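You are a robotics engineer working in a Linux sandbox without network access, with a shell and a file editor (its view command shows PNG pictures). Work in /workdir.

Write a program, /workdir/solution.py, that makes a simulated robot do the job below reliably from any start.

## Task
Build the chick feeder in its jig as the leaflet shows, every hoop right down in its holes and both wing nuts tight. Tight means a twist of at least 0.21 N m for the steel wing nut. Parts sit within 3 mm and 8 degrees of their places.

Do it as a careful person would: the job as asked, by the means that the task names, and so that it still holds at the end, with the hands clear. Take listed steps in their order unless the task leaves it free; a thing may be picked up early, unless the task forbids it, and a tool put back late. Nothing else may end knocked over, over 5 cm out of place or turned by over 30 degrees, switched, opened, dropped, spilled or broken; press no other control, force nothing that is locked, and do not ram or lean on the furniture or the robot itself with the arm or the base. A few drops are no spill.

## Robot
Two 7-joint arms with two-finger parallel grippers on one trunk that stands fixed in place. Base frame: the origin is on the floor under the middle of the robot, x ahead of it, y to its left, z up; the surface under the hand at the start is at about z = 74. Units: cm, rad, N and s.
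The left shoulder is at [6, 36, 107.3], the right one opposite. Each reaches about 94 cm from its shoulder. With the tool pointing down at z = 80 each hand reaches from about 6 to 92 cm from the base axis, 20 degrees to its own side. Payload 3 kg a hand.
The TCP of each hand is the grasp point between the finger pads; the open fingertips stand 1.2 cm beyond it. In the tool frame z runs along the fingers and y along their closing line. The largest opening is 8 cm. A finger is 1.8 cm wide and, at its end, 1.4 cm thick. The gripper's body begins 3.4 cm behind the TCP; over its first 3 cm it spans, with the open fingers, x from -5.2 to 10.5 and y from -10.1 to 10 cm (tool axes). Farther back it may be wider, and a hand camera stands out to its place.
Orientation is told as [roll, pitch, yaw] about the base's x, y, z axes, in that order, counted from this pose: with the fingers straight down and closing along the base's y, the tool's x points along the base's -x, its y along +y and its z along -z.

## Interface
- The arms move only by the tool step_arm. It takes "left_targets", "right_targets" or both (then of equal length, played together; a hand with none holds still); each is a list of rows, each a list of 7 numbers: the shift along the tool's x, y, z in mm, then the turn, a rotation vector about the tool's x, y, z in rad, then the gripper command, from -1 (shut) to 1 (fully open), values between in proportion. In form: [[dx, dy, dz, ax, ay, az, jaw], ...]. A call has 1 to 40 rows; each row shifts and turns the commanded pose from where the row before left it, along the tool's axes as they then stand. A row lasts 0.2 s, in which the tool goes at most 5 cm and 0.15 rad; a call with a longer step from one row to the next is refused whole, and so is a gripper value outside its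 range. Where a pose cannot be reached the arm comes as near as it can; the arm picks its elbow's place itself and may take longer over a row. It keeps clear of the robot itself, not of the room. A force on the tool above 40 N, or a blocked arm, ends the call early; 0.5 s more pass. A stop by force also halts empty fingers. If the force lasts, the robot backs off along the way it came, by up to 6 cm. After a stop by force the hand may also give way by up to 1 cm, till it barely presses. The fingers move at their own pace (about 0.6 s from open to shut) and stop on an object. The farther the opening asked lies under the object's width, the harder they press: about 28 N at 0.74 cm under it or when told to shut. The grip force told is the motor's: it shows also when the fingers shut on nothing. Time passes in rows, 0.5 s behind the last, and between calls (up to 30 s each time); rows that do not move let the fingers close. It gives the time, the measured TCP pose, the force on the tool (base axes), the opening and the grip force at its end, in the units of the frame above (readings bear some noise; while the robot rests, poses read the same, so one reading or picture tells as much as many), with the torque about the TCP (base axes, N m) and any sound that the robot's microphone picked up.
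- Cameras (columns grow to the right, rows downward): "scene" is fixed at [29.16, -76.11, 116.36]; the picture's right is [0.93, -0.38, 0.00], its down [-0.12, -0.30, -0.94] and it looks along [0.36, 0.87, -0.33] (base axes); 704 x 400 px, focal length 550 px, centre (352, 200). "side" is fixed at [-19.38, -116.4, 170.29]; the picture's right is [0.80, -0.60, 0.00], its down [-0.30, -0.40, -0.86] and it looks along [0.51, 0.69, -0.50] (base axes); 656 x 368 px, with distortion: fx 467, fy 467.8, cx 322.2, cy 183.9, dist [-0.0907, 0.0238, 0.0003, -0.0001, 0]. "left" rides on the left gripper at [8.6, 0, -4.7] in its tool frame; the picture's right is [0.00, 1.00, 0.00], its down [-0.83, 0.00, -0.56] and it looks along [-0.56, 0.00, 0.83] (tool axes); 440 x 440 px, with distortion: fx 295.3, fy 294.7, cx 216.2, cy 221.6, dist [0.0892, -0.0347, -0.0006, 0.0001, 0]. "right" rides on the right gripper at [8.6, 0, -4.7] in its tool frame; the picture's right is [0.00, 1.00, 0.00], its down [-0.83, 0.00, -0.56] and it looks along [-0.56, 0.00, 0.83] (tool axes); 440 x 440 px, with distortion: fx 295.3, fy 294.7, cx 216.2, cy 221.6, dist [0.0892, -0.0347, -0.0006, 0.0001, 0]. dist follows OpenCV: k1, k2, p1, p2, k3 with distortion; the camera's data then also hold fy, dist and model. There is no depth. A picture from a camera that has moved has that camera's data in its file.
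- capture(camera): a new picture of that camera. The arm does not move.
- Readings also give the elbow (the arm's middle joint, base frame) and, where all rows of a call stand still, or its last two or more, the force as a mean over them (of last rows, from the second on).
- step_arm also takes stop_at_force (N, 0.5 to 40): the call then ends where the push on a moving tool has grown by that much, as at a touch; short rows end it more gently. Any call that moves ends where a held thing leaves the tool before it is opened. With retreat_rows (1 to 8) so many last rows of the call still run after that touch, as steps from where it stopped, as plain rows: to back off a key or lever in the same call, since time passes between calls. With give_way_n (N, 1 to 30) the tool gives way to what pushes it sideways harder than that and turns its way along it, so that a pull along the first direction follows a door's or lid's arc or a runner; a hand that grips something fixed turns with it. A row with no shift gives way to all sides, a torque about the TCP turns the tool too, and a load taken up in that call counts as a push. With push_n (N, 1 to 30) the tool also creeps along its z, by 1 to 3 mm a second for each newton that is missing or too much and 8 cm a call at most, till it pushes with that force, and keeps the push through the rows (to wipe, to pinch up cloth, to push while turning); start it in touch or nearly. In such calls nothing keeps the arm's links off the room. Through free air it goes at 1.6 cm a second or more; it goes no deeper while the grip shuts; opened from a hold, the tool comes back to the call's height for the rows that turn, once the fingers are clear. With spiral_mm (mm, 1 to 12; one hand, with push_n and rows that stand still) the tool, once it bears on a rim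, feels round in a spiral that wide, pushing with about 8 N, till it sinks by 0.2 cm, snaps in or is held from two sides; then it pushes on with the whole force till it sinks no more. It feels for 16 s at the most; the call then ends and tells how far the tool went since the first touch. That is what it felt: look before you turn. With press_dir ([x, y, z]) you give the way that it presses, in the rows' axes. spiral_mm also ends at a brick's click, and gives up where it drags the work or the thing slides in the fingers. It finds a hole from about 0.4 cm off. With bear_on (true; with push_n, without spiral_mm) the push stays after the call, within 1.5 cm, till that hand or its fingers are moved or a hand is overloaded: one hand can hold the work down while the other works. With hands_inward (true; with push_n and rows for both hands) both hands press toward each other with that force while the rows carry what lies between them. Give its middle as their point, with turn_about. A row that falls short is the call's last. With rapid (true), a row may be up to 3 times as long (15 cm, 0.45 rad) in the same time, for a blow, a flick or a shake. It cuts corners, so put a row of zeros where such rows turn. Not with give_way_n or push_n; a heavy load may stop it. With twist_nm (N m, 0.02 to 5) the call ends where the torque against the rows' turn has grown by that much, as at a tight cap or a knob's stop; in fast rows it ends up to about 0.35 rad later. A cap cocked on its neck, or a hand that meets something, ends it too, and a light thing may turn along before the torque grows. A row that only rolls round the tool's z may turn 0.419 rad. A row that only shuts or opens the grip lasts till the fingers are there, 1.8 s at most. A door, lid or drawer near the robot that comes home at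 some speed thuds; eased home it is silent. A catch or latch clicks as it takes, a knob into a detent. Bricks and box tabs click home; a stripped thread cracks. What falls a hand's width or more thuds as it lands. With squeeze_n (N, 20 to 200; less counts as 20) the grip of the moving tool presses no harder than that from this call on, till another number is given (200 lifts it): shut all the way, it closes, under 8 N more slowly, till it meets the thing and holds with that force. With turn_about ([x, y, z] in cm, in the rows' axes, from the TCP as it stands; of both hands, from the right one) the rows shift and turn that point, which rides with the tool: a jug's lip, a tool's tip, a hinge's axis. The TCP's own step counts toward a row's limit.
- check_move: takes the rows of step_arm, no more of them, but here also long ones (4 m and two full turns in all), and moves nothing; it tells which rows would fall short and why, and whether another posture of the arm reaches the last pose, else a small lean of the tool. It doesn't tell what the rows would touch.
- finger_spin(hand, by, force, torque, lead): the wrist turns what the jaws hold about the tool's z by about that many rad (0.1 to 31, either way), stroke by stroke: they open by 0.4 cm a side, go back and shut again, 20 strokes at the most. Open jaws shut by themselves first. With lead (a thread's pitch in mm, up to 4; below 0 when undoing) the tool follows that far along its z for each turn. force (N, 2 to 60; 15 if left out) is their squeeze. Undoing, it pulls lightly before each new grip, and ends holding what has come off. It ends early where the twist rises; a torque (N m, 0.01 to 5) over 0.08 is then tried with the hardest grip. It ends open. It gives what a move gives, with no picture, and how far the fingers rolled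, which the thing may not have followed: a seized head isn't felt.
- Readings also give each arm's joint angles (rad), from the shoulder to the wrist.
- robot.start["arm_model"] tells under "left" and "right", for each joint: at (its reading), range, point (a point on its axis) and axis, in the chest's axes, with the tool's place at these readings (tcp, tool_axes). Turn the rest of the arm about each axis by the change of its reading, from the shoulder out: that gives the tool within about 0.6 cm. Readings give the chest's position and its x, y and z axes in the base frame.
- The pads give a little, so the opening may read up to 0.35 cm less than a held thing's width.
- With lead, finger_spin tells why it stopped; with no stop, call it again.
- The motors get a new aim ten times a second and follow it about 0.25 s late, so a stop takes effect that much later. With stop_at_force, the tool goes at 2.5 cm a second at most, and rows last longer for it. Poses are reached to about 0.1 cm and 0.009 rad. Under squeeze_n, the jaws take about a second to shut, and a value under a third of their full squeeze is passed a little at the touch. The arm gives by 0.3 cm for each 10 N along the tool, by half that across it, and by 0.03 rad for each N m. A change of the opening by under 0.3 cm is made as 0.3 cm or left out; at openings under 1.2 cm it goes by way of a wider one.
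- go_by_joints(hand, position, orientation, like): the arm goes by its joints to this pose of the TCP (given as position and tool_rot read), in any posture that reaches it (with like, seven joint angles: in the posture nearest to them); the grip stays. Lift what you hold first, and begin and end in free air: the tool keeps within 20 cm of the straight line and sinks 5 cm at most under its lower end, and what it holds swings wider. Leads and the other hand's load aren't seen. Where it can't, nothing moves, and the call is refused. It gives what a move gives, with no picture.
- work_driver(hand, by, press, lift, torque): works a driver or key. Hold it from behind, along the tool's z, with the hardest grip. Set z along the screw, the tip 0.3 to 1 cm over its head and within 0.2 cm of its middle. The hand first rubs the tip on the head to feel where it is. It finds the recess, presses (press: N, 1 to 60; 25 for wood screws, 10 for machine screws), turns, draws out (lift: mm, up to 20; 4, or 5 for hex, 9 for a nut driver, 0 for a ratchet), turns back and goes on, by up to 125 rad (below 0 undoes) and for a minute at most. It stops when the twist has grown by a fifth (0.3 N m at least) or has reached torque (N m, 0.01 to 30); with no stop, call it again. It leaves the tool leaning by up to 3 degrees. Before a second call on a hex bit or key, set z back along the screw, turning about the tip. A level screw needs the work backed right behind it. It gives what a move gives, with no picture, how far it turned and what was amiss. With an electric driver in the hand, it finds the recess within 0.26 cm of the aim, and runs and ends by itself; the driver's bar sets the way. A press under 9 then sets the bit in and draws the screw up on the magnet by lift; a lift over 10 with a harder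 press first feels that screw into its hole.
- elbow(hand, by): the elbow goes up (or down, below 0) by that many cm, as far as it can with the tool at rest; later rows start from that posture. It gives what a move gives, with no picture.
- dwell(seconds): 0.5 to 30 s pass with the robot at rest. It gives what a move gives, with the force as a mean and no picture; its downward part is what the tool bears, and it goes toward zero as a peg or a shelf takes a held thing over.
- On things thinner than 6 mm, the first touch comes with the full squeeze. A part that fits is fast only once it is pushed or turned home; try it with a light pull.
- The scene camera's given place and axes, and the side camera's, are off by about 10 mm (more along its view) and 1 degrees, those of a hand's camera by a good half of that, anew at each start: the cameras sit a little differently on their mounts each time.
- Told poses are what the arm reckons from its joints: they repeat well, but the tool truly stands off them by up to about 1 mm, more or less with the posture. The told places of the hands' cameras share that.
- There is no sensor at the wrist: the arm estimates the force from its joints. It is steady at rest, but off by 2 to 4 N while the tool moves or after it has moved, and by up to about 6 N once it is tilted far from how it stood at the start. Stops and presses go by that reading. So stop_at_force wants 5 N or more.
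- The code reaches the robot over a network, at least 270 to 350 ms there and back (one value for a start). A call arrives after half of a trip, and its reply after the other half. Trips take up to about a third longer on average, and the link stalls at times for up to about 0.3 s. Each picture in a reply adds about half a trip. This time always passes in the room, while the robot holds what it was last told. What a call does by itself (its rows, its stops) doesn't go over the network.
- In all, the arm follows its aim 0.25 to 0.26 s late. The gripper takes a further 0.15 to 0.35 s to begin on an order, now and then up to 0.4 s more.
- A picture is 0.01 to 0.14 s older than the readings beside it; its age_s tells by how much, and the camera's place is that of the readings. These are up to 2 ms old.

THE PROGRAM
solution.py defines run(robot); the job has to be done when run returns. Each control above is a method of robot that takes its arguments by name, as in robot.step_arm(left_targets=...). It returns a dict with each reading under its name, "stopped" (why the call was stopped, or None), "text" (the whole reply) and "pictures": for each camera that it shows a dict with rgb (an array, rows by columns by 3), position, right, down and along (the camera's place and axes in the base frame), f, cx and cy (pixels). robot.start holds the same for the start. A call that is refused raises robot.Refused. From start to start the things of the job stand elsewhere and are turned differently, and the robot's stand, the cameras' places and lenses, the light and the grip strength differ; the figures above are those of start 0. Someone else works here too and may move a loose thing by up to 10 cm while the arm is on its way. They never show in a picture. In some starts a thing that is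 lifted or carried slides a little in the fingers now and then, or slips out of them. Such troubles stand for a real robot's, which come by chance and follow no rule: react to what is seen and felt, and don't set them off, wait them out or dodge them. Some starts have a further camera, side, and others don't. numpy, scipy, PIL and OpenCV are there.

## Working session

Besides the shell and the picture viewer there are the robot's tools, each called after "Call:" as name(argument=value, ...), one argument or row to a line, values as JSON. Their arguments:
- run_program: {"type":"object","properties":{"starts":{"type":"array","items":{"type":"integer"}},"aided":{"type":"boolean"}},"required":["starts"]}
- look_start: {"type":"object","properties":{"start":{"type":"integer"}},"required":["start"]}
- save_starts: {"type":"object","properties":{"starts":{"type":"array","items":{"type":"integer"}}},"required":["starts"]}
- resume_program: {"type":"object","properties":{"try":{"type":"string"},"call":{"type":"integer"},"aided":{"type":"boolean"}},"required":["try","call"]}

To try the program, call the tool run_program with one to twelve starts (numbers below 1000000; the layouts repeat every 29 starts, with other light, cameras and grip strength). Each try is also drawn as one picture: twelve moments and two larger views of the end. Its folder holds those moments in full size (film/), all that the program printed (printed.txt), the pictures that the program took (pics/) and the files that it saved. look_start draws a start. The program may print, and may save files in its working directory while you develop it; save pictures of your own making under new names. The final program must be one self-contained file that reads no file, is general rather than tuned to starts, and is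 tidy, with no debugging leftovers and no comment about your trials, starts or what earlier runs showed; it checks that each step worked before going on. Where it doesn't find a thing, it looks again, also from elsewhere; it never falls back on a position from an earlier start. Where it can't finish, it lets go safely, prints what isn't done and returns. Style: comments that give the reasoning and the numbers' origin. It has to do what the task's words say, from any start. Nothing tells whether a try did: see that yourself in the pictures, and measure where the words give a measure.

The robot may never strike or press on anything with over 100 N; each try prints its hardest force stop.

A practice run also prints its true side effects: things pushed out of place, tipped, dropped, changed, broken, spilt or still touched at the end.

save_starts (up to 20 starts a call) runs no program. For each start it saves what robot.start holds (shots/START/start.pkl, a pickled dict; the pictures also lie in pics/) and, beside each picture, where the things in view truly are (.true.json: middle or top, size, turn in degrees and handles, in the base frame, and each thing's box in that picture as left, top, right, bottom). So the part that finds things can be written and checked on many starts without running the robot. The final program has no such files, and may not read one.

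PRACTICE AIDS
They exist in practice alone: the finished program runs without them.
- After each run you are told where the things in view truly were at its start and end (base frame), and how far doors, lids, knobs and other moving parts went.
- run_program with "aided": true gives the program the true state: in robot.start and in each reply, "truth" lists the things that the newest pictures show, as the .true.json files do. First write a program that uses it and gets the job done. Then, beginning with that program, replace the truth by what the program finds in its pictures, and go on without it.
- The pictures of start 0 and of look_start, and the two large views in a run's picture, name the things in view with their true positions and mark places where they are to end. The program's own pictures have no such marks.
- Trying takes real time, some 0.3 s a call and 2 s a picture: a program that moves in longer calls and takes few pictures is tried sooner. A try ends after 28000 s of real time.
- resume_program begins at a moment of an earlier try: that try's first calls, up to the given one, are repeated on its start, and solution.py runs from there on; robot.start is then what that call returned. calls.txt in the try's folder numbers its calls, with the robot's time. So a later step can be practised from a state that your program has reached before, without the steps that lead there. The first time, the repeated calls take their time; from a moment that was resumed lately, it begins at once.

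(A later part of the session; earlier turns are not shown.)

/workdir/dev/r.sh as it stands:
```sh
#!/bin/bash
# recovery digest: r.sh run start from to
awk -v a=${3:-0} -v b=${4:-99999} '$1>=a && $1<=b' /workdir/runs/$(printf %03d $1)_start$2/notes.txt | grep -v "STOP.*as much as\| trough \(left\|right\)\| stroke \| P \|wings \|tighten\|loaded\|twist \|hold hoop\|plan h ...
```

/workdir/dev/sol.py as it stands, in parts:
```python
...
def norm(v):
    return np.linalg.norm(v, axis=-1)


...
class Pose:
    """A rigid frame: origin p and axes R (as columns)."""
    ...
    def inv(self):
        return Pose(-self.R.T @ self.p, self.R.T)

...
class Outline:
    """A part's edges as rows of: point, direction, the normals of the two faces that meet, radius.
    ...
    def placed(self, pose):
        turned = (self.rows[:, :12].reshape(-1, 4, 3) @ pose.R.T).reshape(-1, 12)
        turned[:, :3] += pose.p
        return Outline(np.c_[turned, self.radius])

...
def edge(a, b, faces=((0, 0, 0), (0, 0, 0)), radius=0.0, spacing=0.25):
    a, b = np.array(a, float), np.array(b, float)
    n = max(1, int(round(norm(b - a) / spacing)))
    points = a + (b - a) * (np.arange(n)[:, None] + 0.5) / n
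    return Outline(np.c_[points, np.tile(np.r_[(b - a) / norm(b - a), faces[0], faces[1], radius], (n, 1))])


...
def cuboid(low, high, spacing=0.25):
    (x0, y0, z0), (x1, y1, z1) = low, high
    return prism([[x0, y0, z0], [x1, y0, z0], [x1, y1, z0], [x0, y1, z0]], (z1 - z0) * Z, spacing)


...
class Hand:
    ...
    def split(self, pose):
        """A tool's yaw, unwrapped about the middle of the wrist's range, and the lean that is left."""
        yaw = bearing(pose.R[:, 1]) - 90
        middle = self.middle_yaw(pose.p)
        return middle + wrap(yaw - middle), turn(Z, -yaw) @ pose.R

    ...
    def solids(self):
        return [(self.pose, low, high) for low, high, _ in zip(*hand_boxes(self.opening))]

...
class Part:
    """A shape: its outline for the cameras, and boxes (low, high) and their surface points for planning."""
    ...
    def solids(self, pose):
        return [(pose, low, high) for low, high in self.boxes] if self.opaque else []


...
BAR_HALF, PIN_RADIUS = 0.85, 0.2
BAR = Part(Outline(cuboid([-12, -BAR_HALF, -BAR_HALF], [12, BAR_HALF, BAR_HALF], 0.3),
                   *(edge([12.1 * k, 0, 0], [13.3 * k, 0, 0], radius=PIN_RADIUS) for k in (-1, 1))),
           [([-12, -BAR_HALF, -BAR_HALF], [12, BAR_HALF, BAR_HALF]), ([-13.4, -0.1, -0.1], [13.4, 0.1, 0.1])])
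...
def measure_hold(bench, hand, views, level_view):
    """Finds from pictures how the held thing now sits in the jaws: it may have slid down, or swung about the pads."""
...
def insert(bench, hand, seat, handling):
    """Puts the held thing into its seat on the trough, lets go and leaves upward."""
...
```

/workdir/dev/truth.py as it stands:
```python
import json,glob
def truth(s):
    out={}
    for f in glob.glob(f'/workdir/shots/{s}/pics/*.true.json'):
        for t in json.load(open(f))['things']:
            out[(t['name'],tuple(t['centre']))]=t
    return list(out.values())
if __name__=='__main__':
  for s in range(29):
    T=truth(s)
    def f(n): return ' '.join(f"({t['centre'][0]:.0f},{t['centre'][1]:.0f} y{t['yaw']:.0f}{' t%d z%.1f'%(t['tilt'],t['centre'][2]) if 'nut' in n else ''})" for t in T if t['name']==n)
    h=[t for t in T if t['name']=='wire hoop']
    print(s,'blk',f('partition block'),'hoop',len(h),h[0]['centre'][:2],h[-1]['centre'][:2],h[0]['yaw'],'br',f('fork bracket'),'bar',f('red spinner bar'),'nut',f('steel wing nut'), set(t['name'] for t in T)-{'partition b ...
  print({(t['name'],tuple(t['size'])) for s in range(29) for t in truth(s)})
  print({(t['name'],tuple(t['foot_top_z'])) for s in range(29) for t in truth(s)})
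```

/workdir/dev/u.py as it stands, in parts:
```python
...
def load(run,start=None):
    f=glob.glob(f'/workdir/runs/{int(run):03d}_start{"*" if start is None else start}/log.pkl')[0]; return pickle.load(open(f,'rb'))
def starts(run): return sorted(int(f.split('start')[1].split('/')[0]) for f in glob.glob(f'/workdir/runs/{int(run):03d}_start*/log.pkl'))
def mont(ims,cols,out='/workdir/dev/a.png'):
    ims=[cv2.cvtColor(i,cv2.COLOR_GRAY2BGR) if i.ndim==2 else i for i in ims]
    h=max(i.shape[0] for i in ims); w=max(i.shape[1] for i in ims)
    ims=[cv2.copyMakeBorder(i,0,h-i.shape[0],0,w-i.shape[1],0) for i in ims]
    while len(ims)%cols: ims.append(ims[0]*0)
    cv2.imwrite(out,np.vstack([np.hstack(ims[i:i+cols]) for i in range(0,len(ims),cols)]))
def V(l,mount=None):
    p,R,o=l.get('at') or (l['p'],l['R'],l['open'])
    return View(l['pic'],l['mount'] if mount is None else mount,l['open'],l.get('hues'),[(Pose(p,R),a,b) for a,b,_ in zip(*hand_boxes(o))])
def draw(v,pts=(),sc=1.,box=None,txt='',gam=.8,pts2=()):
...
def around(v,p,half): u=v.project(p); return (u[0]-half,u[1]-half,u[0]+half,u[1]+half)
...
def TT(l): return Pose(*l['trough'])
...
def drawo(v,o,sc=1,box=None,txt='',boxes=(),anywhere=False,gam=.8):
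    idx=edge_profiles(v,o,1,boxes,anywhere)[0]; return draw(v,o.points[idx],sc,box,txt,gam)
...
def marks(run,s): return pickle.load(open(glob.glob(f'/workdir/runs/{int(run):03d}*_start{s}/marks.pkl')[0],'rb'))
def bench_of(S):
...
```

```bash
cd /workdir; for s in 166 168; do echo == $s; awk '$1>1500' runs/041_start$s/notes.txt | grep -v "stroke\|wings\|tighten\|loaded\|twist \| trough " | sed 's/np.float64//g; s/array//g; s/  */ /g' | cut -c1-150 | tail -48; done
```

```text
== 166
1734 #212 inspect hoop 0.75 [-0.04 0.58 -0.19] [-7.3 0.6 -0.1] [([64.1, 2.0, 80.9], -90.0, 8)]
1734 #212 inspect hoop 0.79 [ 0.02 -0.71 -0.04] [7.1 0.4 0.3] [([64.0, 5.4, 80.9], -90.0, 8)]
1734 #212 inspect hoop 0.83 [ 0. -0.8 -0.17] [ 9. -0.1 0.2] [([64.0, 8.2, 80.9], -90.0, 8)]
1746 #214 inspect hoop 0.84 [0.05 0.6 0.02] [-7.9 -0.4 -0.2] [([64.1, -11.4, 80.9], 90.0, 8)]
1746 #214 inspect hoop 0.89 [-0.07 -0.6 -0.08] [ 8.5 0.2 -0. ] [([64.1, -8.6, 80.9], -90.0, 8)]
1746 #214 inspect hoop 0.85 [-0.06 -0.51 0. ] [ 6.7 0.5 -0.1] [([64.1, -5.8, 80.9], -90.0, 8)]
1746 #214 inspect hoop 0.89 [-0.06 -0.55 0.05] [6.9 0.8 0.6] [([64.1, -3.0, 80.9], -90.0, 8)]
1753 #214 STOP stopped in row 8 (right hand): the force on the tool changed by as much as was asked; the commanded pose now l [64.09 -1.52 84.97] F[-1
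1753 #214 drag right [64.1 -1.4 84.8] [0. 0.87 0. ] touch True [ 0.02 -0.085 0.15 ] [-1.3 0.4 2. ]
1755 #214 drawn [0.03 0.815 0.16 ] [-3. -1.2 4.2]
1762 #214 STOP stopped in row 8 (right hand): the force on the tool changed by as much as was asked; the commanded pose now l [64.1 1.43 84.96] F[-0.8
1762 #214 drag right [64.1 1.4 84.8] [0. 0.87 0. ] touch True [0.023 0.065 0.14 ] [-0.8 2. 1.5]
1765 #214 drawn [-0.007 0.915 0.16 ] [-1.6 0. 6.5]
1772 #214 STOP stopped in row 8 (right hand): the force on the tool changed by as much as was asked; the commanded pose now l [64.11 5.48 84.95] F[ 0.
1772 #214 drag right [64.1 5.5 84.8] [-0. -0.87 -0. ] touch True [0.023 0.015 0.13 ] [ 0. -0.1 2.3]
1775 #214 drawn [ 0.023 -0.785 0.17 ] [-0.6 2.9 5.4]
1782 #214 STOP stopped in row 8 (right hand): the force on the tool changed by as much as was asked; the commanded pose now l [64.09 8.25 84.96] F[-1.
1782 #214 drag right [64.1 8.3 84.8] [-0. -0.87 -0. ] touch True [-0.004 -0.015 0.14 ] [-1.8 -0.9 1.8]
1785 #214 drawn [ 0.036 -0.755 0.18 ] [-2.6 1.6 5. ]
1793 #214 STOP stopped in row 9 (right hand): the force on the tool changed by as much as was asked; the commanded pose now l [ 64.1 -10.68 84.95] F[-
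1793 #214 drag right [ 64. -10.7 84.8] [-0. -0.87 -0. ] touch True [0.052 0.055 0.13 ] [-1.5 -0.1 1.7]
1796 #214 drawn [ 0.042 -0.685 0.17 ] [-3.5 2.2 5. ]
1804 #214 STOP stopped in row 9 (right hand): the force on the tool changed by as much as was asked; the commanded pose now l [64.08 -7.93 84.97] F[-1
1804 #214 drag right [64.1 -7.9 84.8] [-0. -0.87 -0. ] touch True [0.025 0.005 0.15 ] [-1.6 -0.5 1.4]
1806 #214 drawn [ 0.035 -0.765 0.15 ] [-2. 1.1 6.1]
1814 #214 STOP stopped in row 7 (right hand): the force on the tool changed by as much as was asked; the commanded pose now l [64.05 -5.09 84.93] F[-0
1814 #214 drag right [64.1 -5.1 84.8] [-0. -0.87 -0. ] touch True [-0.012 0.045 0.11 ] [-0.5 -0.5 2.1]
1817 #214 drawn [-0.012 -0.745 0.17 ] [-0.6 1.7 5.4]
1825 #214 STOP stopped in row 9 (right hand): the force on the tool changed by as much as was asked; the commanded pose now l [64.02 -2.27 84.96] F[-1
1825 #214 drag right [64.1 -2.3 84.8] [-0. -0.87 -0. ] touch True [-0.048 0.065 0.14 ] [-1.1 1.5 2.1]
1828 #214 drawn [-0.068 -0.745 0.16 ] [-1.6 3.3 5.5]
1841 #216 inspect hoop 0.78 [-0.04 -0.14 -0.13] [ 1.4 0.6 -0.2] [([64.2, -0.4, 80.9], -90.0, 2)]
1841 #216 inspect hoop 0.81 [-0.02 -0.2 -0.2 ] [ 2.2 0.1 -0.1] [([64.1, 2.4, 80.9], -90.0, 2)]
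1841 #216 inspect hoop 0.83 [ 0.03 0.19 -0.17] [-1.7 -0.6 -0.1] [([64.0, 4.9, 80.9], -90.0, 1)]
1841 #216 inspect hoop 0.79 [ 0.01 0.11 -0.09] [-0.9 -0.2 0.2] [([64.0, 7.8, 80.9], -90.0, 1)]
1854 #218 inspect hoop 0.77 [ 0.06 -0.12 0.07] [ 0.5 -0. -0.1] [([64.1, -11.8, 80.9], 90.0, 0)]
1854 #218 inspect hoop 0.81 [-0.04 0.14 0.03] [-0. 0.3 -0.3] [([64.1, -9.0, 80.9], -90.0, 1)]
1854 #218 inspect hoop 0.86 [ 0. 0.15 -0.15] [-2.6 0.2 0.4] [([64.1, -6.2, 80.9], -90.0, 1)]
1854 #218 inspect hoop 0.84 [-0.04 0.22 0.08] [-1.5 0.7 0.9] [([64.1, -3.4, 80.9], -90.0, 1)]
1854 #218 plan bar ('right', (7.0), ([ 82.8, -15.9, 74.9]))
1861 #220 refit bar 0.97 188 moved [ 0.01 0.04 -0.12] 0.0
1868 #221 refit bar 0.97 50 moved [ 0.01 0.04 -0.04] 0.0
1870 #221 grip 1.64
1879 #223 hold bar 0.88 [-0.08 -0.04 -0.12] [-0.2 0.5 -0.2]
1882 #225 hold bar 0.94 [-0.11 -0.03 0.01] [-0.4 0.7 -0.2]
1889 #225 probe [0. 0. 0.] False 0.53 F [-1.9 0.9 0.9]
1892 #225 home False 0.02 F [-2.8 -1.5 6.1]
1898 #227 inspect bar 0.97 [ 0.02 0.05 -0.12] [-7.8 0.2 0.3] [([63.9, -1.7, 86.5], -90.0, 0)]
== 168
1792 #206 inspect hoop 0.79 [-0.01 0.12 -0.1 ] [-0.2 0.3 -0.3] [([59.1, -16.3, 80.9], -90.0, 0)]
1792 #206 inspect hoop 0.79 [-0.03 0.13 -0.01] [-1.2 0.4 0.3] [([59.1, -13.5, 80.9], -90.0, 0)]
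1802 #206 STOP stopped in row 14 (right hand): the force on the tool changed by as much as was asked; the commanded pose now [ 59.05 -10.13 84.94] F[1
1802 #206 drag right [ 59.1 -10.2 85. ] [ 0. -0.87 -0. ] touch True [-0.004 0.118 -0.061] [1.1 0.6 2.7]
1804 #206 drawn [ 0.016 -0.742 -0.021] [0.9 1.7 6. ]
1812 #206 STOP stopped in row 8 (right hand): the force on the tool changed by as much as was asked; the commanded pose now l [ 59.13 -18.11 84.94] F[
1812 #206 drag right [ 59.1 -18. 85. ] [ 0. -0.87 -0. ] touch True [ 0.075 -0.062 -0.061] [ 0.2 -0.6 3.2]
1814 #206 drawn [ 0.045 -0.842 -0.011] [1.8 0. 8.2]
1830 #208 inspect hoop 0.85 [-0.02 0.01 0.15] [-0. -0.1 -0.2] [([59.1, -10.7, 80.9], -90.0, 1)]
1830 #208 inspect hoop 0.86 [ 0.02 0.14 -0.04] [-1.9 -0. 0.1] [([59.0, -7.9, 80.9], -90.0, 1)]
1830 #208 inspect hoop 0.89 [0.04 0.11 0.11] [-1.7 -0.2 -0.3] [([59.0, -5.1, 80.9], -90.0, 2)]
1830 #208 inspect hoop 0.81 [0.04 0.05 0.05] [-0. -0.2 -0. ] [([59.0, -2.3, 80.9], -90.0, 1)]
1845 #210 inspect hoop 0.75 [-0.05 -0.21 -0.06] [ 2. -0. -0.2] [([59.1, -21.7, 80.9], -90.0, 2)]
1845 #210 inspect hoop 0.77 [-0.03 0.15 -0.04] [-0.9 0.6 0.1] [([59.1, -19.1, 80.9], -90.0, 0)]
1845 #210 inspect hoop 0.77 [ 0.02 0.1 -0.14] [-2.3 0.4 0.2] [([59.1, -16.3, 80.9], -90.0, 0)]
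1845 #210 inspect hoop 0.79 [-0.04 0.15 0.04] [-1.3 0.7 0.6] [([59.1, -13.5, 80.9], -90.0, 0)]
1845 #210 plan bar None
1860 #211 refit bar 1.00 257 moved [-0.1 -0.02 -0.02] 0.0
1867 #211 STOP stopped in row 13 (right hand): the force on the tool changed by as much as was asked; the commanded pose now [ 77.96 -27.96 76.9 ] F[ 
1867 #211 drag right [ 77.9 -28. 76.9] [-1.9 0.03 0.02] touch True [ 0.036 0.025 -0.014] [ 1.7 -0.8 0.7]
1869 #211 drawn [-1.864 0.065 -0.014] [ 2.6 -1.8 5.6]
1871 #211 plan bar ('right', (3.5), ([ 76. , -28. , 74.9]))
1877 #213 refit bar 0.43 111 moved [ 0.42 -0.09 0.02] 2.1
1877 #213 MISHAP the bar is not where it was
1889 #217 seek [(0.99, 77, -28, 75), (0.99, 77, -28, 75), (0.99, 77, -28, 75), (0.99, 77, -28, 75)]
1911 #220 seek [(0.99, 77, -28, 75), (0.99, 77, -28, 75), (0.99, 77, -28, 75), (0.99, 77, -28, 75)]
1911 #220 fallen bar 0.99 (([ 76.5, -28. , 74.9]), ([ 0. , -0.09, 1. ])) [([78.0, -28.0, 74.8], -90.0, 0)]
1927 #222 inspect hoop 0.89 [-0.01 0.18 -0.02] [-2.5 -0.1 -0.2] [([59.1, -10.7, 80.9], -90.0, 1)]
1927 #222 inspect hoop 0.88 [ 0.01 0.17 -0.07] [-1.8 -0.1 0.1] [([59.0, -7.9, 80.9], -90.0, 1)]
1927 #222 inspect hoop 0.86 [0.02 0.16 0.03] [-2.4 -0.3 -0.4] [([59.0, -5.1, 80.9], -90.0, 2)]
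1927 #222 inspect hoop 0.81 [0.05 0.08 0. ] [-0.1 -0.2 0.1] [([59.0, -2.3, 80.9], -90.0, 1)]
1940 #224 inspect hoop 0.77 [-0.04 -0.2 -0.05] [1.8 0.3 0. ] [([59.1, -21.7, 80.9], -90.0, 2)]
1940 #224 inspect hoop 0.74 [-0.03 0.14 -0.07] [-0.7 0.4 -0.1] [([59.1, -19.1, 80.9], -90.0, 0)]
1940 #224 inspect hoop 0.77 [-0.01 0.13 -0.09] [-0.3 0.3 -0.1] [([59.1, -16.3, 80.9], -90.0, 0)]
1940 #224 inspect hoop 0.77 [-0.04 0.14 0.01] [-1.1 0.6 0.5] [([59.1, -13.5, 80.9], -90.0, 0)]
1940 #224 plan bar ('right', (7.7), ([ 76.5, -28. , 74.9]))
1947 #226 refit bar 0.98 125 moved [-0.01 -0.06 0.01] 0.1
1954 #227 refit bar 0.69 68 moved [ 0. -0.02 -0.02] 0.0
1956 #227 grip 1.66
1965 #229 hold bar 0.82 [-0.02 -0.01 0.05] [ 0.1 -0.2 0. ]
1969 #231 hold bar 0.85 [ 0.02 -0.01 0.03] [-0. 0.5 -0. ]
1975 #231 probe [0. 0. 0.] False 0.37 F [ 2.1 -0.2 2.7]
1978 #231 STOP stopped in row 9 (right hand): the force on the tool changed by as much as was asked; the commanded pose now l [ 59.07 -16.39 87.83] F[
1978 #231 home True 0.66 F [ 1.1 -1. 2.7]
1980 #233 hold bar 0.93 [ 0.01 -0.02 0.23] [-0. -4.9 -0.3]
1986 #233 probe [0. 0. 0.] False 0.36 F [ 0.9 -1.4 3.6]
1990 #233 home False -0.22 F [2.4 1.6 2.5]
1994 #235 inspect bar 0.99 [ 0.02 0.03 -0.17] [ 1.8 -0. 0.3] [([59.1, -11.9, 86.5], -90.0, 0)]
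```

```bash
cd /workdir; V="hoop\|drag\|STOP" W=170 dev/r.sh 41 171 1860 2200 | head -30; echo; V="hoop\|drag\|STOP" W=170 dev/r.sh 41 169 2100 2400 | head -40
```

```text
1867 #208 refit bar 0.91 66 moved [ 0. 0.03 -0.02] 0.0
1869 #208 grip 1.67
1878 #210 hold bar 0.90 [-0.02 -0.06 0.04] [-0.1 -0.2 -0.3]
1882 #212 hold bar 0.90 [-0.15 -0.05 -0.08] [-0.2 0.6 -0.3]
1888 #212 probe [0. 0. 0.] False 0.49 F [ 1.5 -2.2 0.7]
1896 #214 inspect bar 0.88 [-0.11 -0.08 0.05] [-6.3 -0. 0. ] [([59.0, 3.3, 87.7], -90.0, 5)]
1913 #217 inspect bar 0.74 [ 0.04 -0.04 0.04] [-4. -0.5 0.3] [([59.0, 3.3, 87.7], -90.0, 5)]
1913 #217 MISHAP the bar is not in its place
1928 #221 seek [(0.82, 59, 3, 88), (0.8, 59, 3, 87), (0.8, 59, 3, 88), (0.8, 59, 3, 88)]
1950 #224 seek [(0.75, 59, 3, 88), (0.75, 59, 3, 88), (0.74, 59, 3, 88), (0.74, 59, 3, 88)]
1950 #224 fallen bar 0.75 (([59. , 3.3, 87.5]), ([ 0.09, -0.04, 0.99])) [([59.0, 3.3, 87.7], -90.0, 5)]
1950 #224 regrip right 4.4 rank 1 open 3.4 at [-6. 0. 0.3] z [ 0.04 0.09 -0.99] -> [ 0. 0. -1.] [ 58. -42. 75.] [0. 0. 1.]
1974 #226 refit bar 0.98 180 moved [-0.08 -0.18 0.04] 0.0
1979 #227 refit bar 0.97 67 moved [ 0. -0.01 0. ] 0.0
1981 #227 grip 1.67
2006 #231 seek [(0.98, 58, -42, 75), (0.98, 58, -42, 75), (0.98, 58, -42, 75), (0.98, 58, -42, 75)]
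2028 #234 seek [(0.99, 58, -42, 75), (0.99, 58, -42, 75), (0.99, 58, -42, 75), (0.99, 58, -42, 75)]
2028 #234 fallen bar 0.99 (([ 58.1, -42. , 74.8]), ([-0. , 0.02, 1. ])) [([58.2, -42.0, 74.8], -180.0, 0)]
2054 #238 plan bar ('right', (2.7), ([ 58.1, -42. , 74.8]))
2061 #240 refit bar 0.98 183 moved [-0.12 0.01 -0. ] 0.0
2066 #241 refit bar 0.95 87 moved [ 0.01 0. -0.02] 0.0
2068 #241 grip 1.67
2078 #243 hold bar 0.92 [0.02 0.03 0.1 ] [-0.2 -0. -0.1]
2082 #245 hold bar 0.94 [-0.01 0.02 -0.05] [ 0. 0.1 -0.2]
2089 #245 probe [0. 0. 0.] False 0.48 F [0.3 1.1 0.6]
2097 #247 inspect bar 0.98 [ 0.05 -0.05 -0.13] [-1.4 -0. 0.4] [([59.0, 3.2, 86.5], -90.0, 0)]

2110 #255 plan bar ('right', (5.6), ([ 81.3, -26.3, 74.9]))
2116 #257 refit bar 0.76 123 moved [ 0.23 0.17 -0.02] 0.1
2122 #258 refit bar 0.51 43 moved [ 0. 0.08 -0.01] 0.1
2124 #258 grip 1.67
2133 #260 hold bar 0.75 [-0.04 0. 0.07] [-0.5 0.3 -0. ]
2138 #262 hold bar 0.79 [-0.02 -0.04 -0.06] [ 0.1 0.2 -0.3]
2146 #262 probe [0. 0. 0.] False 0.40 F [-2.7 0.8 2.4]
2154 #264 inspect bar 0.74 [ 0.06 0.01 -0.07] [-0.7 1.1 -0. ] []
2171 #267 inspect bar 0.58 [-0.05 0.04 -0.04] [-1.6 -0.1 -0.1] []
2171 #267 MISHAP the bar is not in its place
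2182 #271 seek [(0.77, 59, -5, 87), (0.77, 59, -5, 87), (0.77, 59, -5, 87), (0.77, 59, -5, 87)]
2203 #274 seek [(0.77, 59, -5, 87), (0.77, 59, -5, 87), (0.76, 59, -5, 87), (0.76, 59, -5, 87)]
2203 #274 fallen bar 0.77 (([59.1, -5. , 86.8]), ([ 0.18, -0.02, 0.98])) [([59.1, -5.0, 86.8], -90.0, 11)]
2203 #274 regrip right 5.5 rank 1 open 3.4 at [2. 0. 0.3] z [ 0.02 0.18 -0.98] -> [ 0. 0. -1.] [ 40. -42. 75.] [0. 0. 1.]
2220 #276 refit bar 0.94 116 moved [ 0.01 -0.58 0.04] 0.1
2226 #277 refit bar 0.89 56 moved [ 0.02 -0.27 0.02] 0.1
2228 #277 grip 1.67
2245 #281 seek [(0.98, 43, -37, 75), (0.98, 43, -37, 75), (0.98, 43, -37, 75), (0.98, 43, -37, 75)]
2266 #284 seek [(0.99, 43, -37, 75), (0.99, 43, -37, 75), (0.99, 43, -37, 75), (0.99, 43, -37, 75)]
2266 #284 fallen bar 0.99 (([ 43.2, -37. , 74.8]), ([-0. , -0.01, 1. ])) [([43.1, -37.0, 74.8], -168.0, 0)]
2291 #288 plan bar ('right', (3.1), ([ 43.2, -37. , 74.8]))
2297 #290 refit bar 0.98 133 moved [-0.08 -0.06 0.02] 0.1
2302 #291 refit bar 0.96 73 moved [-0.02 -0. -0. ] 0.0
2304 #291 grip 1.67
2313 #293 hold bar 0.94 [ 0.01 -0. -0.15] [ 0.1 -0.1 0.1]
2317 #295 hold bar 0.91 [-0.03 -0.01 0.05] [ 0.1 -0.3 0.1]
2323 #295 probe [0. 0. 0.] False 0.41 F [-3.1 0.6 0.8]
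2331 #297 inspect bar 0.98 [ 0.02 0.02 -0.17] [1.3 0.1 0.1] [([59.1, -6.9, 86.5], -90.0, 0)]
```

```bash
cd /workdir; awk '$1>=1876 && $1<=1897' runs/041_start171/notes.txt | sed 's/np.float64//g; s/array//g; s/  */ /g; s/the force on the tool changed by as much as was asked; the commanded pose//' | cut -c1-170; awk '$1>=1876 && $1<=1897' runs/041_start171/trace.txt | cut -c1-150; echo;  awk '$1>=2108 && $1<=2155' runs/041_start169/notes.txt | sed 's/np.float64//g; s/array//g; s/  */ /g; s/the force on the tool changed by as much as was asked; the commanded pose//' | cut -c1-170; grep -h "inspect bracket" runs/041_start171/notes.txt | sed 's/np.float64//g; s/array//g; s/  */ /g' | cut -c1-150
```

```text
1878 #210 trough left [ 0.1 -0.11 0.01] 0.02
1878 #210 trough right [-0. 0. -0.01] -0.08
1878 #210 hold bar 0.90 [-0.02 -0.06 0.04] [-0.1 -0.2 -0.3]
1882 #212 trough left [ 0. -0.01 0. ] -0.01
1882 #212 trough right [-0. 0.02 -0.01] 0.05
1882 #212 hold bar 0.90 [-0.15 -0.05 -0.08] [-0.2 0.6 -0.3]
1888 #212 probe [0. 0. 0.] False 0.49 F [ 1.5 -2.2 0.7]
1892 #212 STOP stopped in row 12 (right hand):  now [58.9 -4.28 87.36] F[-0.8 -0.3 0.2]
1892 #212 home True 0.35 F [-0.8 -0.3 0.2]
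1896 #214 trough left [ 0.01 0.01 -0. ] 0.01
1896 #214 trough right [0. 0.01 0. ] 0.00
1896 #214 inspect bar 0.88 [-0.11 -0.08 0.05] [-6.3 -0. 0. ] [([59.0, 3.3, 87.7], -90.0, 5)]
1878.2 l [50.05 23.49 98.41] [  0.1 -25.9 -52.2] o7.99 F[-1.3 -1.4 -2.1] M[-0.05 -0.13  0.39] travel<watch_from<insert<build_in
1881.8 r [58.94 -4.4  90.05] [ 0.2  0.3 89.4] o1.67 F[ 1.1 -0.9 -0.5] M[-0.02  0.16  0.09] feel_in<insert<build_in<lay_bar
1885.6 r [58.85 -4.23 89.58] [ 0.3 -0.6 89.9] o1.67 F[ 1.2 -0.1  0.1] M[-0.12  0.05  0.15] settle<feel_in<insert<build_in
1888.2 r [58.87 -4.29 88.67] [ 0.3 -0.9 89.8] o1.67 F[ 1.5 -2.2  0.7] M[0.06 0.21 0.04] press<feel_in<insert<build_in
1891.5 r [58.9  -4.28 87.36] [ 0.2 -0.9 89.9] o1.67 F[-0.8 -0.3  0.2] M[ 0.   -0.03  0.06] press<feel_in<insert<build_in
1892.9 r [58.9  -4.26 87.36] [ 0.4 -0.2 89.9] o2.18 F[0.2 0.  0. ] M[ 0.01 -0.04  0.1 ] grip<let_go<leave_in<insert
1894.1 r [58.91 -4.27 87.37] [ 0.4 -0.2 89.9] o2.97 F[ 0.1 -0.1 -0.1] M[ 0.02 -0.04  0.1 ] grip<let_go<leave_in<insert
1896.2 r [58.88 -4.28 90.96] [ 0.4 -0.2 89.8] o2.97 F[-0.4  0.7 -1.3] M[-0.18  0.1   0.06] move<let_go<leave_in<insert

2108 #255 drawn [ 0.135 -4.796 0.02 ] [-3.5 3.8 5.5]
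2110 #255 plan bar ('right', (5.6), ([ 81.3, -26.3, 74.9]))
2116 #257 refit bar 0.76 123 moved [ 0.23 0.17 -0.02] 0.1
2122 #258 refit bar 0.51 43 moved [ 0. 0.08 -0.01] 0.1
2124 #258 grip 1.67
2133 #260 trough left [-0.09 -0.01 -0.03] 0.10
2133 #260 trough right [ 0.03 0.03 -0. ] -0.13
2133 #260 hold bar 0.75 [-0.04 0. 0.07] [-0.5 0.3 -0. ]
2138 #262 trough left [ 0.01 -0.02 -0.02] -0.01
2138 #262 trough right [ 0.02 -0.03 -0. ] 0.04
2138 #262 hold bar 0.79 [-0.02 -0.04 -0.06] [ 0.1 0.2 -0.3]
2146 #262 probe [0. 0. 0.] False 0.40 F [-2.7 0.8 2.4]
2149 #262 home False -0.13 F [-2.6 0.9 3.2]
2154 #264 trough left [ 0.01 -0.03 -0.02] -0.02
2154 #264 trough right [-0.01 -0. -0. ] 0.03
2154 #264 inspect bar 0.74 [ 0.06 0.01 -0.07] [-0.7 1.1 -0. ] []
 710 #134 inspect bracket 0.77 [ 0.01 -0.01 -0. ] [-0. 0.3 3.7] [([59.2, 18.4, 81.7], 90.0, 0)]
 744 #139 inspect bracket 0.80 [-0.06 -0.01 0.08] [0.7 0.7 2.2] [([59.2, 18.4, 81.7], 90.0, 0)]
 783 #145 inspect bracket 0.82 [-0.12 -0.02 0.02] [-0.6 0.4 0.3] [([59.0, -12.3, 81.7], -90.0, 0)]
1118 #160 inspect bracket 0.53 [ 0.03 -0.01 -0.02] [-0. -0.4 2.1] [([59.1, 18.3, 81.7], 92.0, 0)]
1137 #163 inspect bracket 0.72 [ 0.09 -0.05 0.02] [-0.1 0.3 1.9] [([59.1, 18.3, 81.7], 92.0, 0)]
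1216 #169 inspect bracket 0.62 [ 0.02 -0.03 -0.01] [ 0.1 -0.4 1.7] [([59.0, 18.2, 81.7], 92.0, 0)]
1563 #184 inspect bracket 0.53 [ 0.11 -0.03 -0.08] [ 0.5 -0.1 0.8] [([58.9, -12.5, 81.7], -89.0, 0)]
1584 #187 inspect bracket 0.70 [ 0.08 -0.05 0.04] [0. 0.3 1.7] [([58.9, -12.5, 81.7], -89.0, 0)]
1714 #197 inspect bracket 0.52 [ 0.11 0.01 -0.07] [ 0.1 -0. 2.3] [([59.0, -12.3, 81.7], -89.0, 0)]
```

```bash
cd /workdir/dev; cat > t20.py <<'E'
from u import *
ims=[]
for s in (171,166):
    L=load(41,s); idx=[i for i,l in enumerate(L) if l['hold'] and l['hold'][0]=='bar' and l['tag']=='look_at_work']
    i=idx[1]; a,b=L[i],L[i+1]
    hold=Pose(*a['hold'][1:]); bar=Pose(a['p'],a['R'])@hold
    va,vb=V(a),V(b); vb.cam=TT(a)@TT(b).inv()@vb.cam
    print(s,i,bar.p,[q['centre'] for q in a['truth'] if 'bar' in q['name']],TT(a).p,TT(b).p,[q['centre'] for q in a['truth'] if 'feeder' in q['name']])
    for v in (va,vb):
        ims.append(draw(v,[],1.)); 
        e=min((bar([12*k,0,0]) for k in (-1,1)),key=lambda p:norm(p-v.cam.p))
        ims.append(drawo(v,BAR.outline.placed(bar),440/120,around(v,e,60),boxes=BAR.solids(bar)))
mont(ims,4)
E
python t20.py
```

```text
171 211 [59.078  3.146 89.581] [[59.0, 3.2, 89.6]] [59.043  3.131 79.313] [59.252  2.994 79.208] [[59.1, 3.1, 77.3]]
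166 224 [63.95  -1.868 89.449] [[63.9, -1.8, 89.7]] [64.067 -1.857 79.241] [64.169 -2.017 79.49 ] [[64.1, -1.9, 77.3]]
```

View /workdir/dev/a.png

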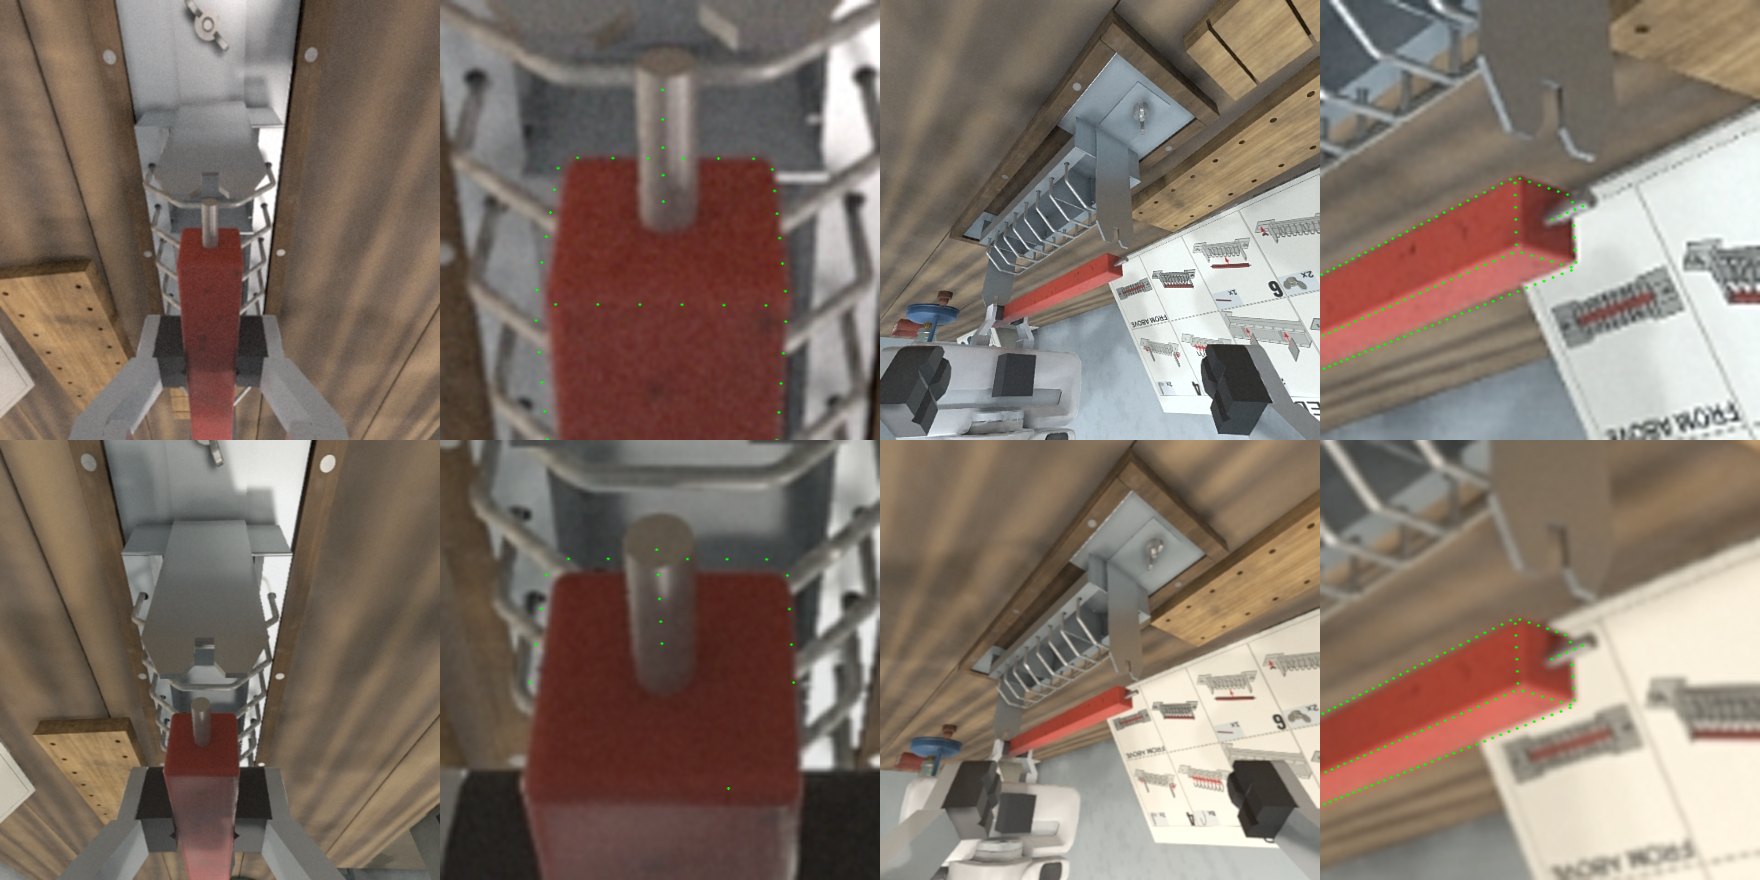

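```bash
cd /workdir/dev; cat > t21.py <<'E'
from u import *
N=[]; sol.note=lambda t:N.append(t)
def bar(L,H): return Part(Outline(cuboid([-L,-H,-H],[L,H,H],0.3),*(edge([12.1*k,0,0],[13.3*k,0,0],radius=PIN_RADIUS) for k in (-1,1))),BAR.boxes)
cases=[]
for s in starts(41):
    L=load(41,s); M=marks(41,s); idx=[i for i,l in enumerate(L) if l['hold'] and l['hold'][0]=='bar' and l['tag']=='look_at_work']
    for i in idx[:2]:
        a,b=L[i],L[i+1]
        if b['side']==a['side'] or s==169: continue
        B=bench_of([m for m in M if m['t']<a['t']][-1]); h=B.right if a['side']=='right' else B.left
        va,vb=V(a),V(b); T=TT(L[i+2]) if L[i+2]['side']==a['side'] else TT(a); Tb=TT(L[i+3]) if i+3<len(L) and L[i+3]['side']==b['side'] else TT(b); vb.cam=T@Tb.inv()@vb.cam
        tb=[q['centre'] for q in a['truth']+b['truth'] if 'bar' in q['name']][0]; tt=[q['centre'] for q in a['truth']+b['truth'] if 'feeder' in q['name']][0]
        cases.append((s,B,h,a,va,vb,T,np.array(tb)-tt-[0,0,2.05]))
for Lh,H in ((12,.85),(11.94,.84),(11.88,.83)):
    E=[]
    for s,B,h,a,va,vb,T,true in cases:
        t=next(t for t in B.things if t.name=='bar'); t.part=bar(Lh,H); h.held=t; h.hold=Pose(*a['hold'][1:]); h.pose=Pose(a['p'],a['R'])
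        for u in B.things:
            if u.seat is not None: u.pose=T@u.seat
        measure_hold(B,h,[va,vb],False); E.append(np.r_[(h.pose@h.hold).p-T.p-true,float(N[-1].split()[2])])
    E=np.array(E); print(Lh,H,E.mean(0),E.std(0),np.round(E[:,1],2),flush=True)
E
timeout 570 python t21.py
```

```text
12 0.85 [ 0.053 -0.107 -0.042  0.898] [0.073 0.096 0.095 0.045] [ 0.03 -0.02  0.03 -0.02 -0.05 -0.05  0.01 -0.05 -0.2  -0.19 -0.15 -0.09 -0.09 -0.22 -0.22 -0.3  -0.22 -0.12  0.01 -0.09 -0.08 -0.25]
11.94 0.84 [ 0.069 -0.15  -0.06   0.912] [0.078 0.12  0.045 0.053] [-0.02 -0.03 -0.38 -0.18 -0.24 -0.24  0.03  0.1  -0.26 -0.24 -0.01 -0.09 -0.06 -0.19 -0.28 -0.29 -0.2  -0.26 -0.04 -0.15 -0.17 -0.12]
11.88 0.83 [ 0.061 -0.19  -0.02   0.894] [0.083 0.154 0.113 0.061] [-0.04 -0.03 -0.43 -0.22 -0.32 -0.32 -0.14  0.07 -0.14 -0.45 -0.02 -0.05  0.01  0.01 -0.25 -0.28 -0.36 -0.2  -0.1  -0.2  -0.34 -0.38]
```

```bash
cd /workdir/dev; sed -i 's/for Lh,H in .*/for Lh,H in ((12.06,.85),(12.12,.85),(12.05,.83),(12.1,.83),(12.,.83),(12.05,.82)):/' t21.py; timeout 570 python t21.py; python - <<'E'
import sys; sys.path.insert(0,'/workdir/dev')
from truth import truth
T=truth(0); T=T if isinstance(T,list) else list(T.values())
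print([t for t in T if 'bar' in t['name']])
E
```

```text
12.06 0.85 [ 0.044 -0.063 -0.052  0.895] [0.075 0.09  0.042 0.048] [ 0.01  0.03 -0.13 -0.    0.    0.    0.04  0.03 -0.15 -0.14 -0.13 -0.04 -0.04 -0.18 -0.15 -0.28 -0.17 -0.06  0.07  0.02 -0.03 -0.08]
12.12 0.85 [ 0.041 -0.046 -0.046  0.883] [0.072 0.108 0.044 0.056] [ 0.06  0.09 -0.22 -0.09 -0.04  0.04  0.09 -0.02 -0.1  -0.07 -0.08  0.   -0.04 -0.03 -0.2  -0.25 -0.23 -0.1   0.16  0.06  0.02 -0.03]
12.05 0.83 [ 0.056 -0.088 -0.036  0.912] [0.072 0.069 0.04  0.034] [-0.   -0.01 -0.16 -0.07 -0.04 -0.06 -0.04 -0.03 -0.1  -0.09 -0.13 -0.08 -0.08 -0.14 -0.17 -0.24 -0.11 -0.08  0.03 -0.01 -0.11 -0.23]
12.1 0.83 [ 0.046 -0.081 -0.032  0.9  ] [0.073 0.114 0.039 0.047] [ 0.04  0.03 -0.25 -0.09 -0.09 -0.    0.01  0.04 -0.08 -0.12 -0.08 -0.05 -0.03 -0.27 -0.19 -0.26 -0.26 -0.21  0.14  0.03 -0.03 -0.08]
12.0 0.83 [ 0.067 -0.12  -0.047  0.913] [0.069 0.07  0.034 0.039] [-0.04 -0.05 -0.21 -0.04 -0.09 -0.1  -0.04 -0.05 -0.18 -0.14 -0.15 -0.12 -0.12 -0.19 -0.22 -0.27 -0.16 -0.12  0.04 -0.11 -0.14 -0.17]
12.05 0.82 [ 0.057 -0.112 -0.03   0.933] [0.069 0.075 0.039 0.033] [-0.02 -0.01 -0.26 -0.12 -0.06 -0.07 -0.05 -0.04 -0.13 -0.13 -0.15 -0.09 -0.13 -0.17 -0.18 -0.24 -0.12 -0.14  0.02  0.01 -0.17 -0.2 ]
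[{'name': 'red spinner bar', 'centre': [82.6, -13.4, 74.8], 'size': [26.8, 1.7, 1.7], 'yaw': -93.0, 'tilt': 0, 'foot_top_z': [74.0, 75.7]}]
```

```bash
cd /workdir; for k in bar bracket partition nut hoop; do echo -n "$k: "; cat runs/03[6-9]_*/notes.txt runs/041_*/notes.txt | grep "refit $k" | awk '{print $5}' | sort -n | awk '{a[NR]=$1} END{printf "n=%d ", NR; for(i=1;i<=14;i++) printf "%s ",a[i]; printf "... p10 %s med %s\n",a[int(NR*.1)],a[int(NR/2)]}'; done; grep -H "refit bar" runs/03[6-9]_*/notes.txt runs/041_*/notes.txt | awk '$6<0.88 || $5<0.88' | sed 's/runs.//; s/.notes.txt//; s/  */ /g' | cut -c1-90 | head -30
```

```text
bar: n=81 0.13 0.43 0.51 0.69 0.76 0.80 0.81 0.82 0.83 0.86 0.87 0.88 0.89 0.89 ... p10 0.82 med 0.97
bracket: n=264 0.61 0.62 0.63 0.63 0.63 0.64 0.64 0.67 0.67 0.68 0.69 0.69 0.69 0.70 ... p10 0.73 med 0.89
partition: n=171 0.42 0.64 0.66 0.67 0.67 0.70 0.72 0.77 0.78 0.78 0.78 0.79 0.81 0.82 ... p10 0.83 med 0.96
nut: n=537 0.07 0.07 0.20 0.20 0.62 0.63 0.67 0.67 0.68 0.70 0.70 0.71 0.71 0.72 ... p10 0.78 med 0.87
hoop: n=828 0.60 0.66 0.67 0.67 0.68 0.70 0.70 0.71 0.72 0.73 0.74 0.74 0.74 0.74 ... p10 0.83 med 0.91
036_start124:1860 #197 refit bar 0.82 63 moved [-0. 0. -0.11] 0.1
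036_start133:1720 #203 refit bar 0.80 48 moved [-0.01 -0.01 -0.04] 0.0
038_start137:2056 #225 refit bar 0.87 49 moved [-0. 0.01 -0.05] 0.0
038_start139:1872 #209 refit bar 0.86 78 moved [ 0.01 0.01 -0.05] 0.1
041_start162:1951 #222 refit bar 0.13 183 moved [-0.18 -0.08 -0. ] 0.2
041_start164:1836 #214 refit bar 0.81 31 moved [ 0. -0. -0.01] 0.0
041_start168:1877 #213 refit bar 0.43 111 moved [ 0.42 -0.09 0.02] 2.1
041_start168:1954 #227 refit bar 0.69 68 moved [ 0. -0.02 -0.02] 0.0
041_start169:2116 #257 refit bar 0.76 123 moved [ 0.23 0.17 -0.02] 0.1
041_start169:2122 #258 refit bar 0.51 43 moved [ 0. 0.08 -0.01] 0.1
041_start170:1980 #228 refit bar 0.83 36 moved [ 0. 0.01 -0.05] 0.0
```

```bash
cd /workdir; W=170 dev/r.sh 41 170 160 300 | head -24; grep "STOP" runs/041_start170/notes.txt | head -3 | cut -c1-200;  W=150 dev/r.sh 41 160 90 200 | head -12; W=150 dev/r.sh 41 167 190 300 | head -12
```

```text
 164 #35 refit nut 0.94 117 moved [ 0.05 -0. 0. ] 0.8
 169 #36 refit nut 0.92 86 moved [ 0.01 -0.01 -0.01] 0.6
 172 #36 ground -0.09 [-0.6 0.1 1.8]
 175 #36 grip 3.01
 179 #36 STOP stopped in row 5 (right hand): the held thing left the tool; the commanded pose is now the measured one [ 63.07 -34.69 78.81] F[ 0.1 -0.6 -0.2]
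 179 #36 MISHAP the nut slipped out of the jaws
 197 #42 study [0.56, 0.51, 0.83, 0.85, 0.79, 0.81, 0.76, 0.74, 1.04, 1.04]
 197 #42 right [ 62.5 -33.1 74.6] [ 0. 0.89 -0.45] level 0.01 [([62.5, -33.2, 74.6], 117)]
 205 #44 study [0.56, 0.51, 0.83, 0.82, 0.82, 0.76, 0.8, 0.7, 1.04, 1.04]
 205 #44 right [ 62.5 -33.1 74.6] [ 0. 0.89 -0.45] level 0.01 [([62.5, -33.2, 74.6], 117)]
 205 #44 plan nut move right 1 to [ 59. -42. 75.] -90 pitch 25 yaw -8 -> -0
 213 #46 refit nut 0.92 117 moved [ 0.08 -0.01 -0.02] 0.4
 217 #46 STOP stopped in row 6 (right hand): the arm was blocked (forearm on something outside); the commanded pose is now t [ 62.53 -33. 77.49] F[ 3.3 0.2 -0.5]
 218 #46 MISHAP the nut could not be reached without touching something
 234 #52 study [0.52, 0.56, 0.8, 0.84, 0.78, 0.77, 0.77, 0.73, 1.04, 1.05]
 234 #52 right [ 62.5 -33.1 74.6] [ 0. 0.89 -0.45] level 0.01 [([62.5, -33.2, 74.6], 117)]
 242 #54 study [0.51, 0.55, 0.84, 0.78, 0.81, 0.78, 0.76, 0.73, 1.05, 1.04]
 242 #54 right [ 62.5 -33.1 74.6] [ 0. 0.89 -0.45] level 0.01 [([62.5, -33.2, 74.6], 117)]
 242 #54 plan nut move right 1 to [ 59. -42. 75.] -90 pitch 25 yaw -9 -> -0
 251 #56 refit nut 0.91 117 moved [ 0.09 0.02 -0.03] 0.4
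 256 #57 refit nut 0.92 88 moved [ 0.01 0. -0.01] 0.2
 260 #57 ground -0.06 [-0.1 -0.4 1.5]
 262 #57 grip 2.98
 283 #59 study [0.99, 0.85, 0.43, 0.43, 0.4, 0.46, 0.42, 0.4, 0.51, 0.41]
 118 #29 STOP stopped in row 11 (right hand): the force on the tool changed by as much as was asked; the commanded pose now  [ 74.93 -16.47  75.36] F[2.4 2.7 0.6]
 172 #36 STOP stopped in row 11 (right hand): the force on the tool changed by as much as was asked; the commanded pose now  [ 64.77 -32.21  75.37] F[-0.6  0.1  1.8]
 179 #36 STOP stopped in row 5 (right hand): the held thing left the tool; the commanded pose is now the measured one [ 63.07 -34.69  78.81] F[ 0.1 -0.6 -0.2]
 98 #26 study [0.06, 0.04, 0.12, 0.07, 0.1, 0.11, 0.07, 0.07, 0.09, 0.1]
 111 #29 comb 20 [0.36, 0.38, 0.36, 0.33, 0.36, 0.38, 0.35, 0.27, 0.26, 0.26, 0.34, 0.28]
 111 #29 MISHAP the nut is not where it seemed to be
 140 #35 study [0.53, 0.55, 1.04, 1.03, 1.05, 1.05, 0.76, 0.66, 0.86, 0.73]
 140 #35 left [68.1 -6.7 74.7] [0.33 0.95 0. ] level 0.00 [([68.1, -6.8, 74.7], 90)]
 148 #37 study [0.5, 0.54, 1.03, 1.02, 1.04, 1.04, 0.76, 0.61, 0.86, 0.72]
 148 #37 left [68.1 -6.7 74.7] [0.32 0.95 0. ] level 0.00 [([68.1, -6.8, 74.7], 90)]
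 148 #37 plan nut move right 960 to [41. -7. 75.] -90 pitch 0 yaw -7 -> -15
 179 #39 refit nut 0.87 99 moved [ 0.04 -0.02 -0.02] 0.6
 184 #40 refit nut 0.87 99 moved [ 0.01 0. -0.01] 0.1
 188 #40 ground -0.07 [1.6 0.4 2.2]
 189 #40 grip 2.84
 198 #36 study [0.93, 0.84, 0.36, 0.39, 0.4, 0.41, 0.41, 0.4, 0.42, 0.42]
 198 #36 right [ 40. -13. 75.] [0. 0. 1.] level 0.02 [([40.0, -13.0, 75.0], 0)]
 207 #38 study [0.03, -0.07, 0.0, -0.01, 0.03, 0.03, 0.02, -0.03, -0.01, -0.02]
 222 #41 comb 6 [0.02, 0.02, 0.02, 0.01, 0.01, 0.03, 0.0, 0.02, 0.01, -0.0, 0.0, -0.02]
 222 #41 MISHAP the nut is not where it seemed to be
 247 #47 study [0.54, 0.51, 0.76, 0.9, 0.76, 0.61, 0.93, 0.88, 0.57, 0.59]
 247 #47 right [ 77.6 -34.3 74.7] [-0.35 0.94 0. ] level 0.02 [([77.6, -34.3, 74.7], 90)]
 255 #49 study [0.55, 0.5, 0.92, 0.91, 0.77, 0.59, 0.94, 0.95, 0.61, 0.58]
 255 #49 right [ 77.6 -34.3 74.7] [-0.26 0.97 0. ] level 0.02 [([77.6, -34.3, 74.7], 90)]
 255 #49 plan nut move right 960 to [ 40. -34. 75.] 0 pitch 0 yaw 5 -> 0
 272 #51 refit nut 0.90 85 moved [-0.06 -0.04 -0.03] 3.9
 277 #52 refit nut 0.83 62 moved [ 0.03 0. -0.02] 0.6
```

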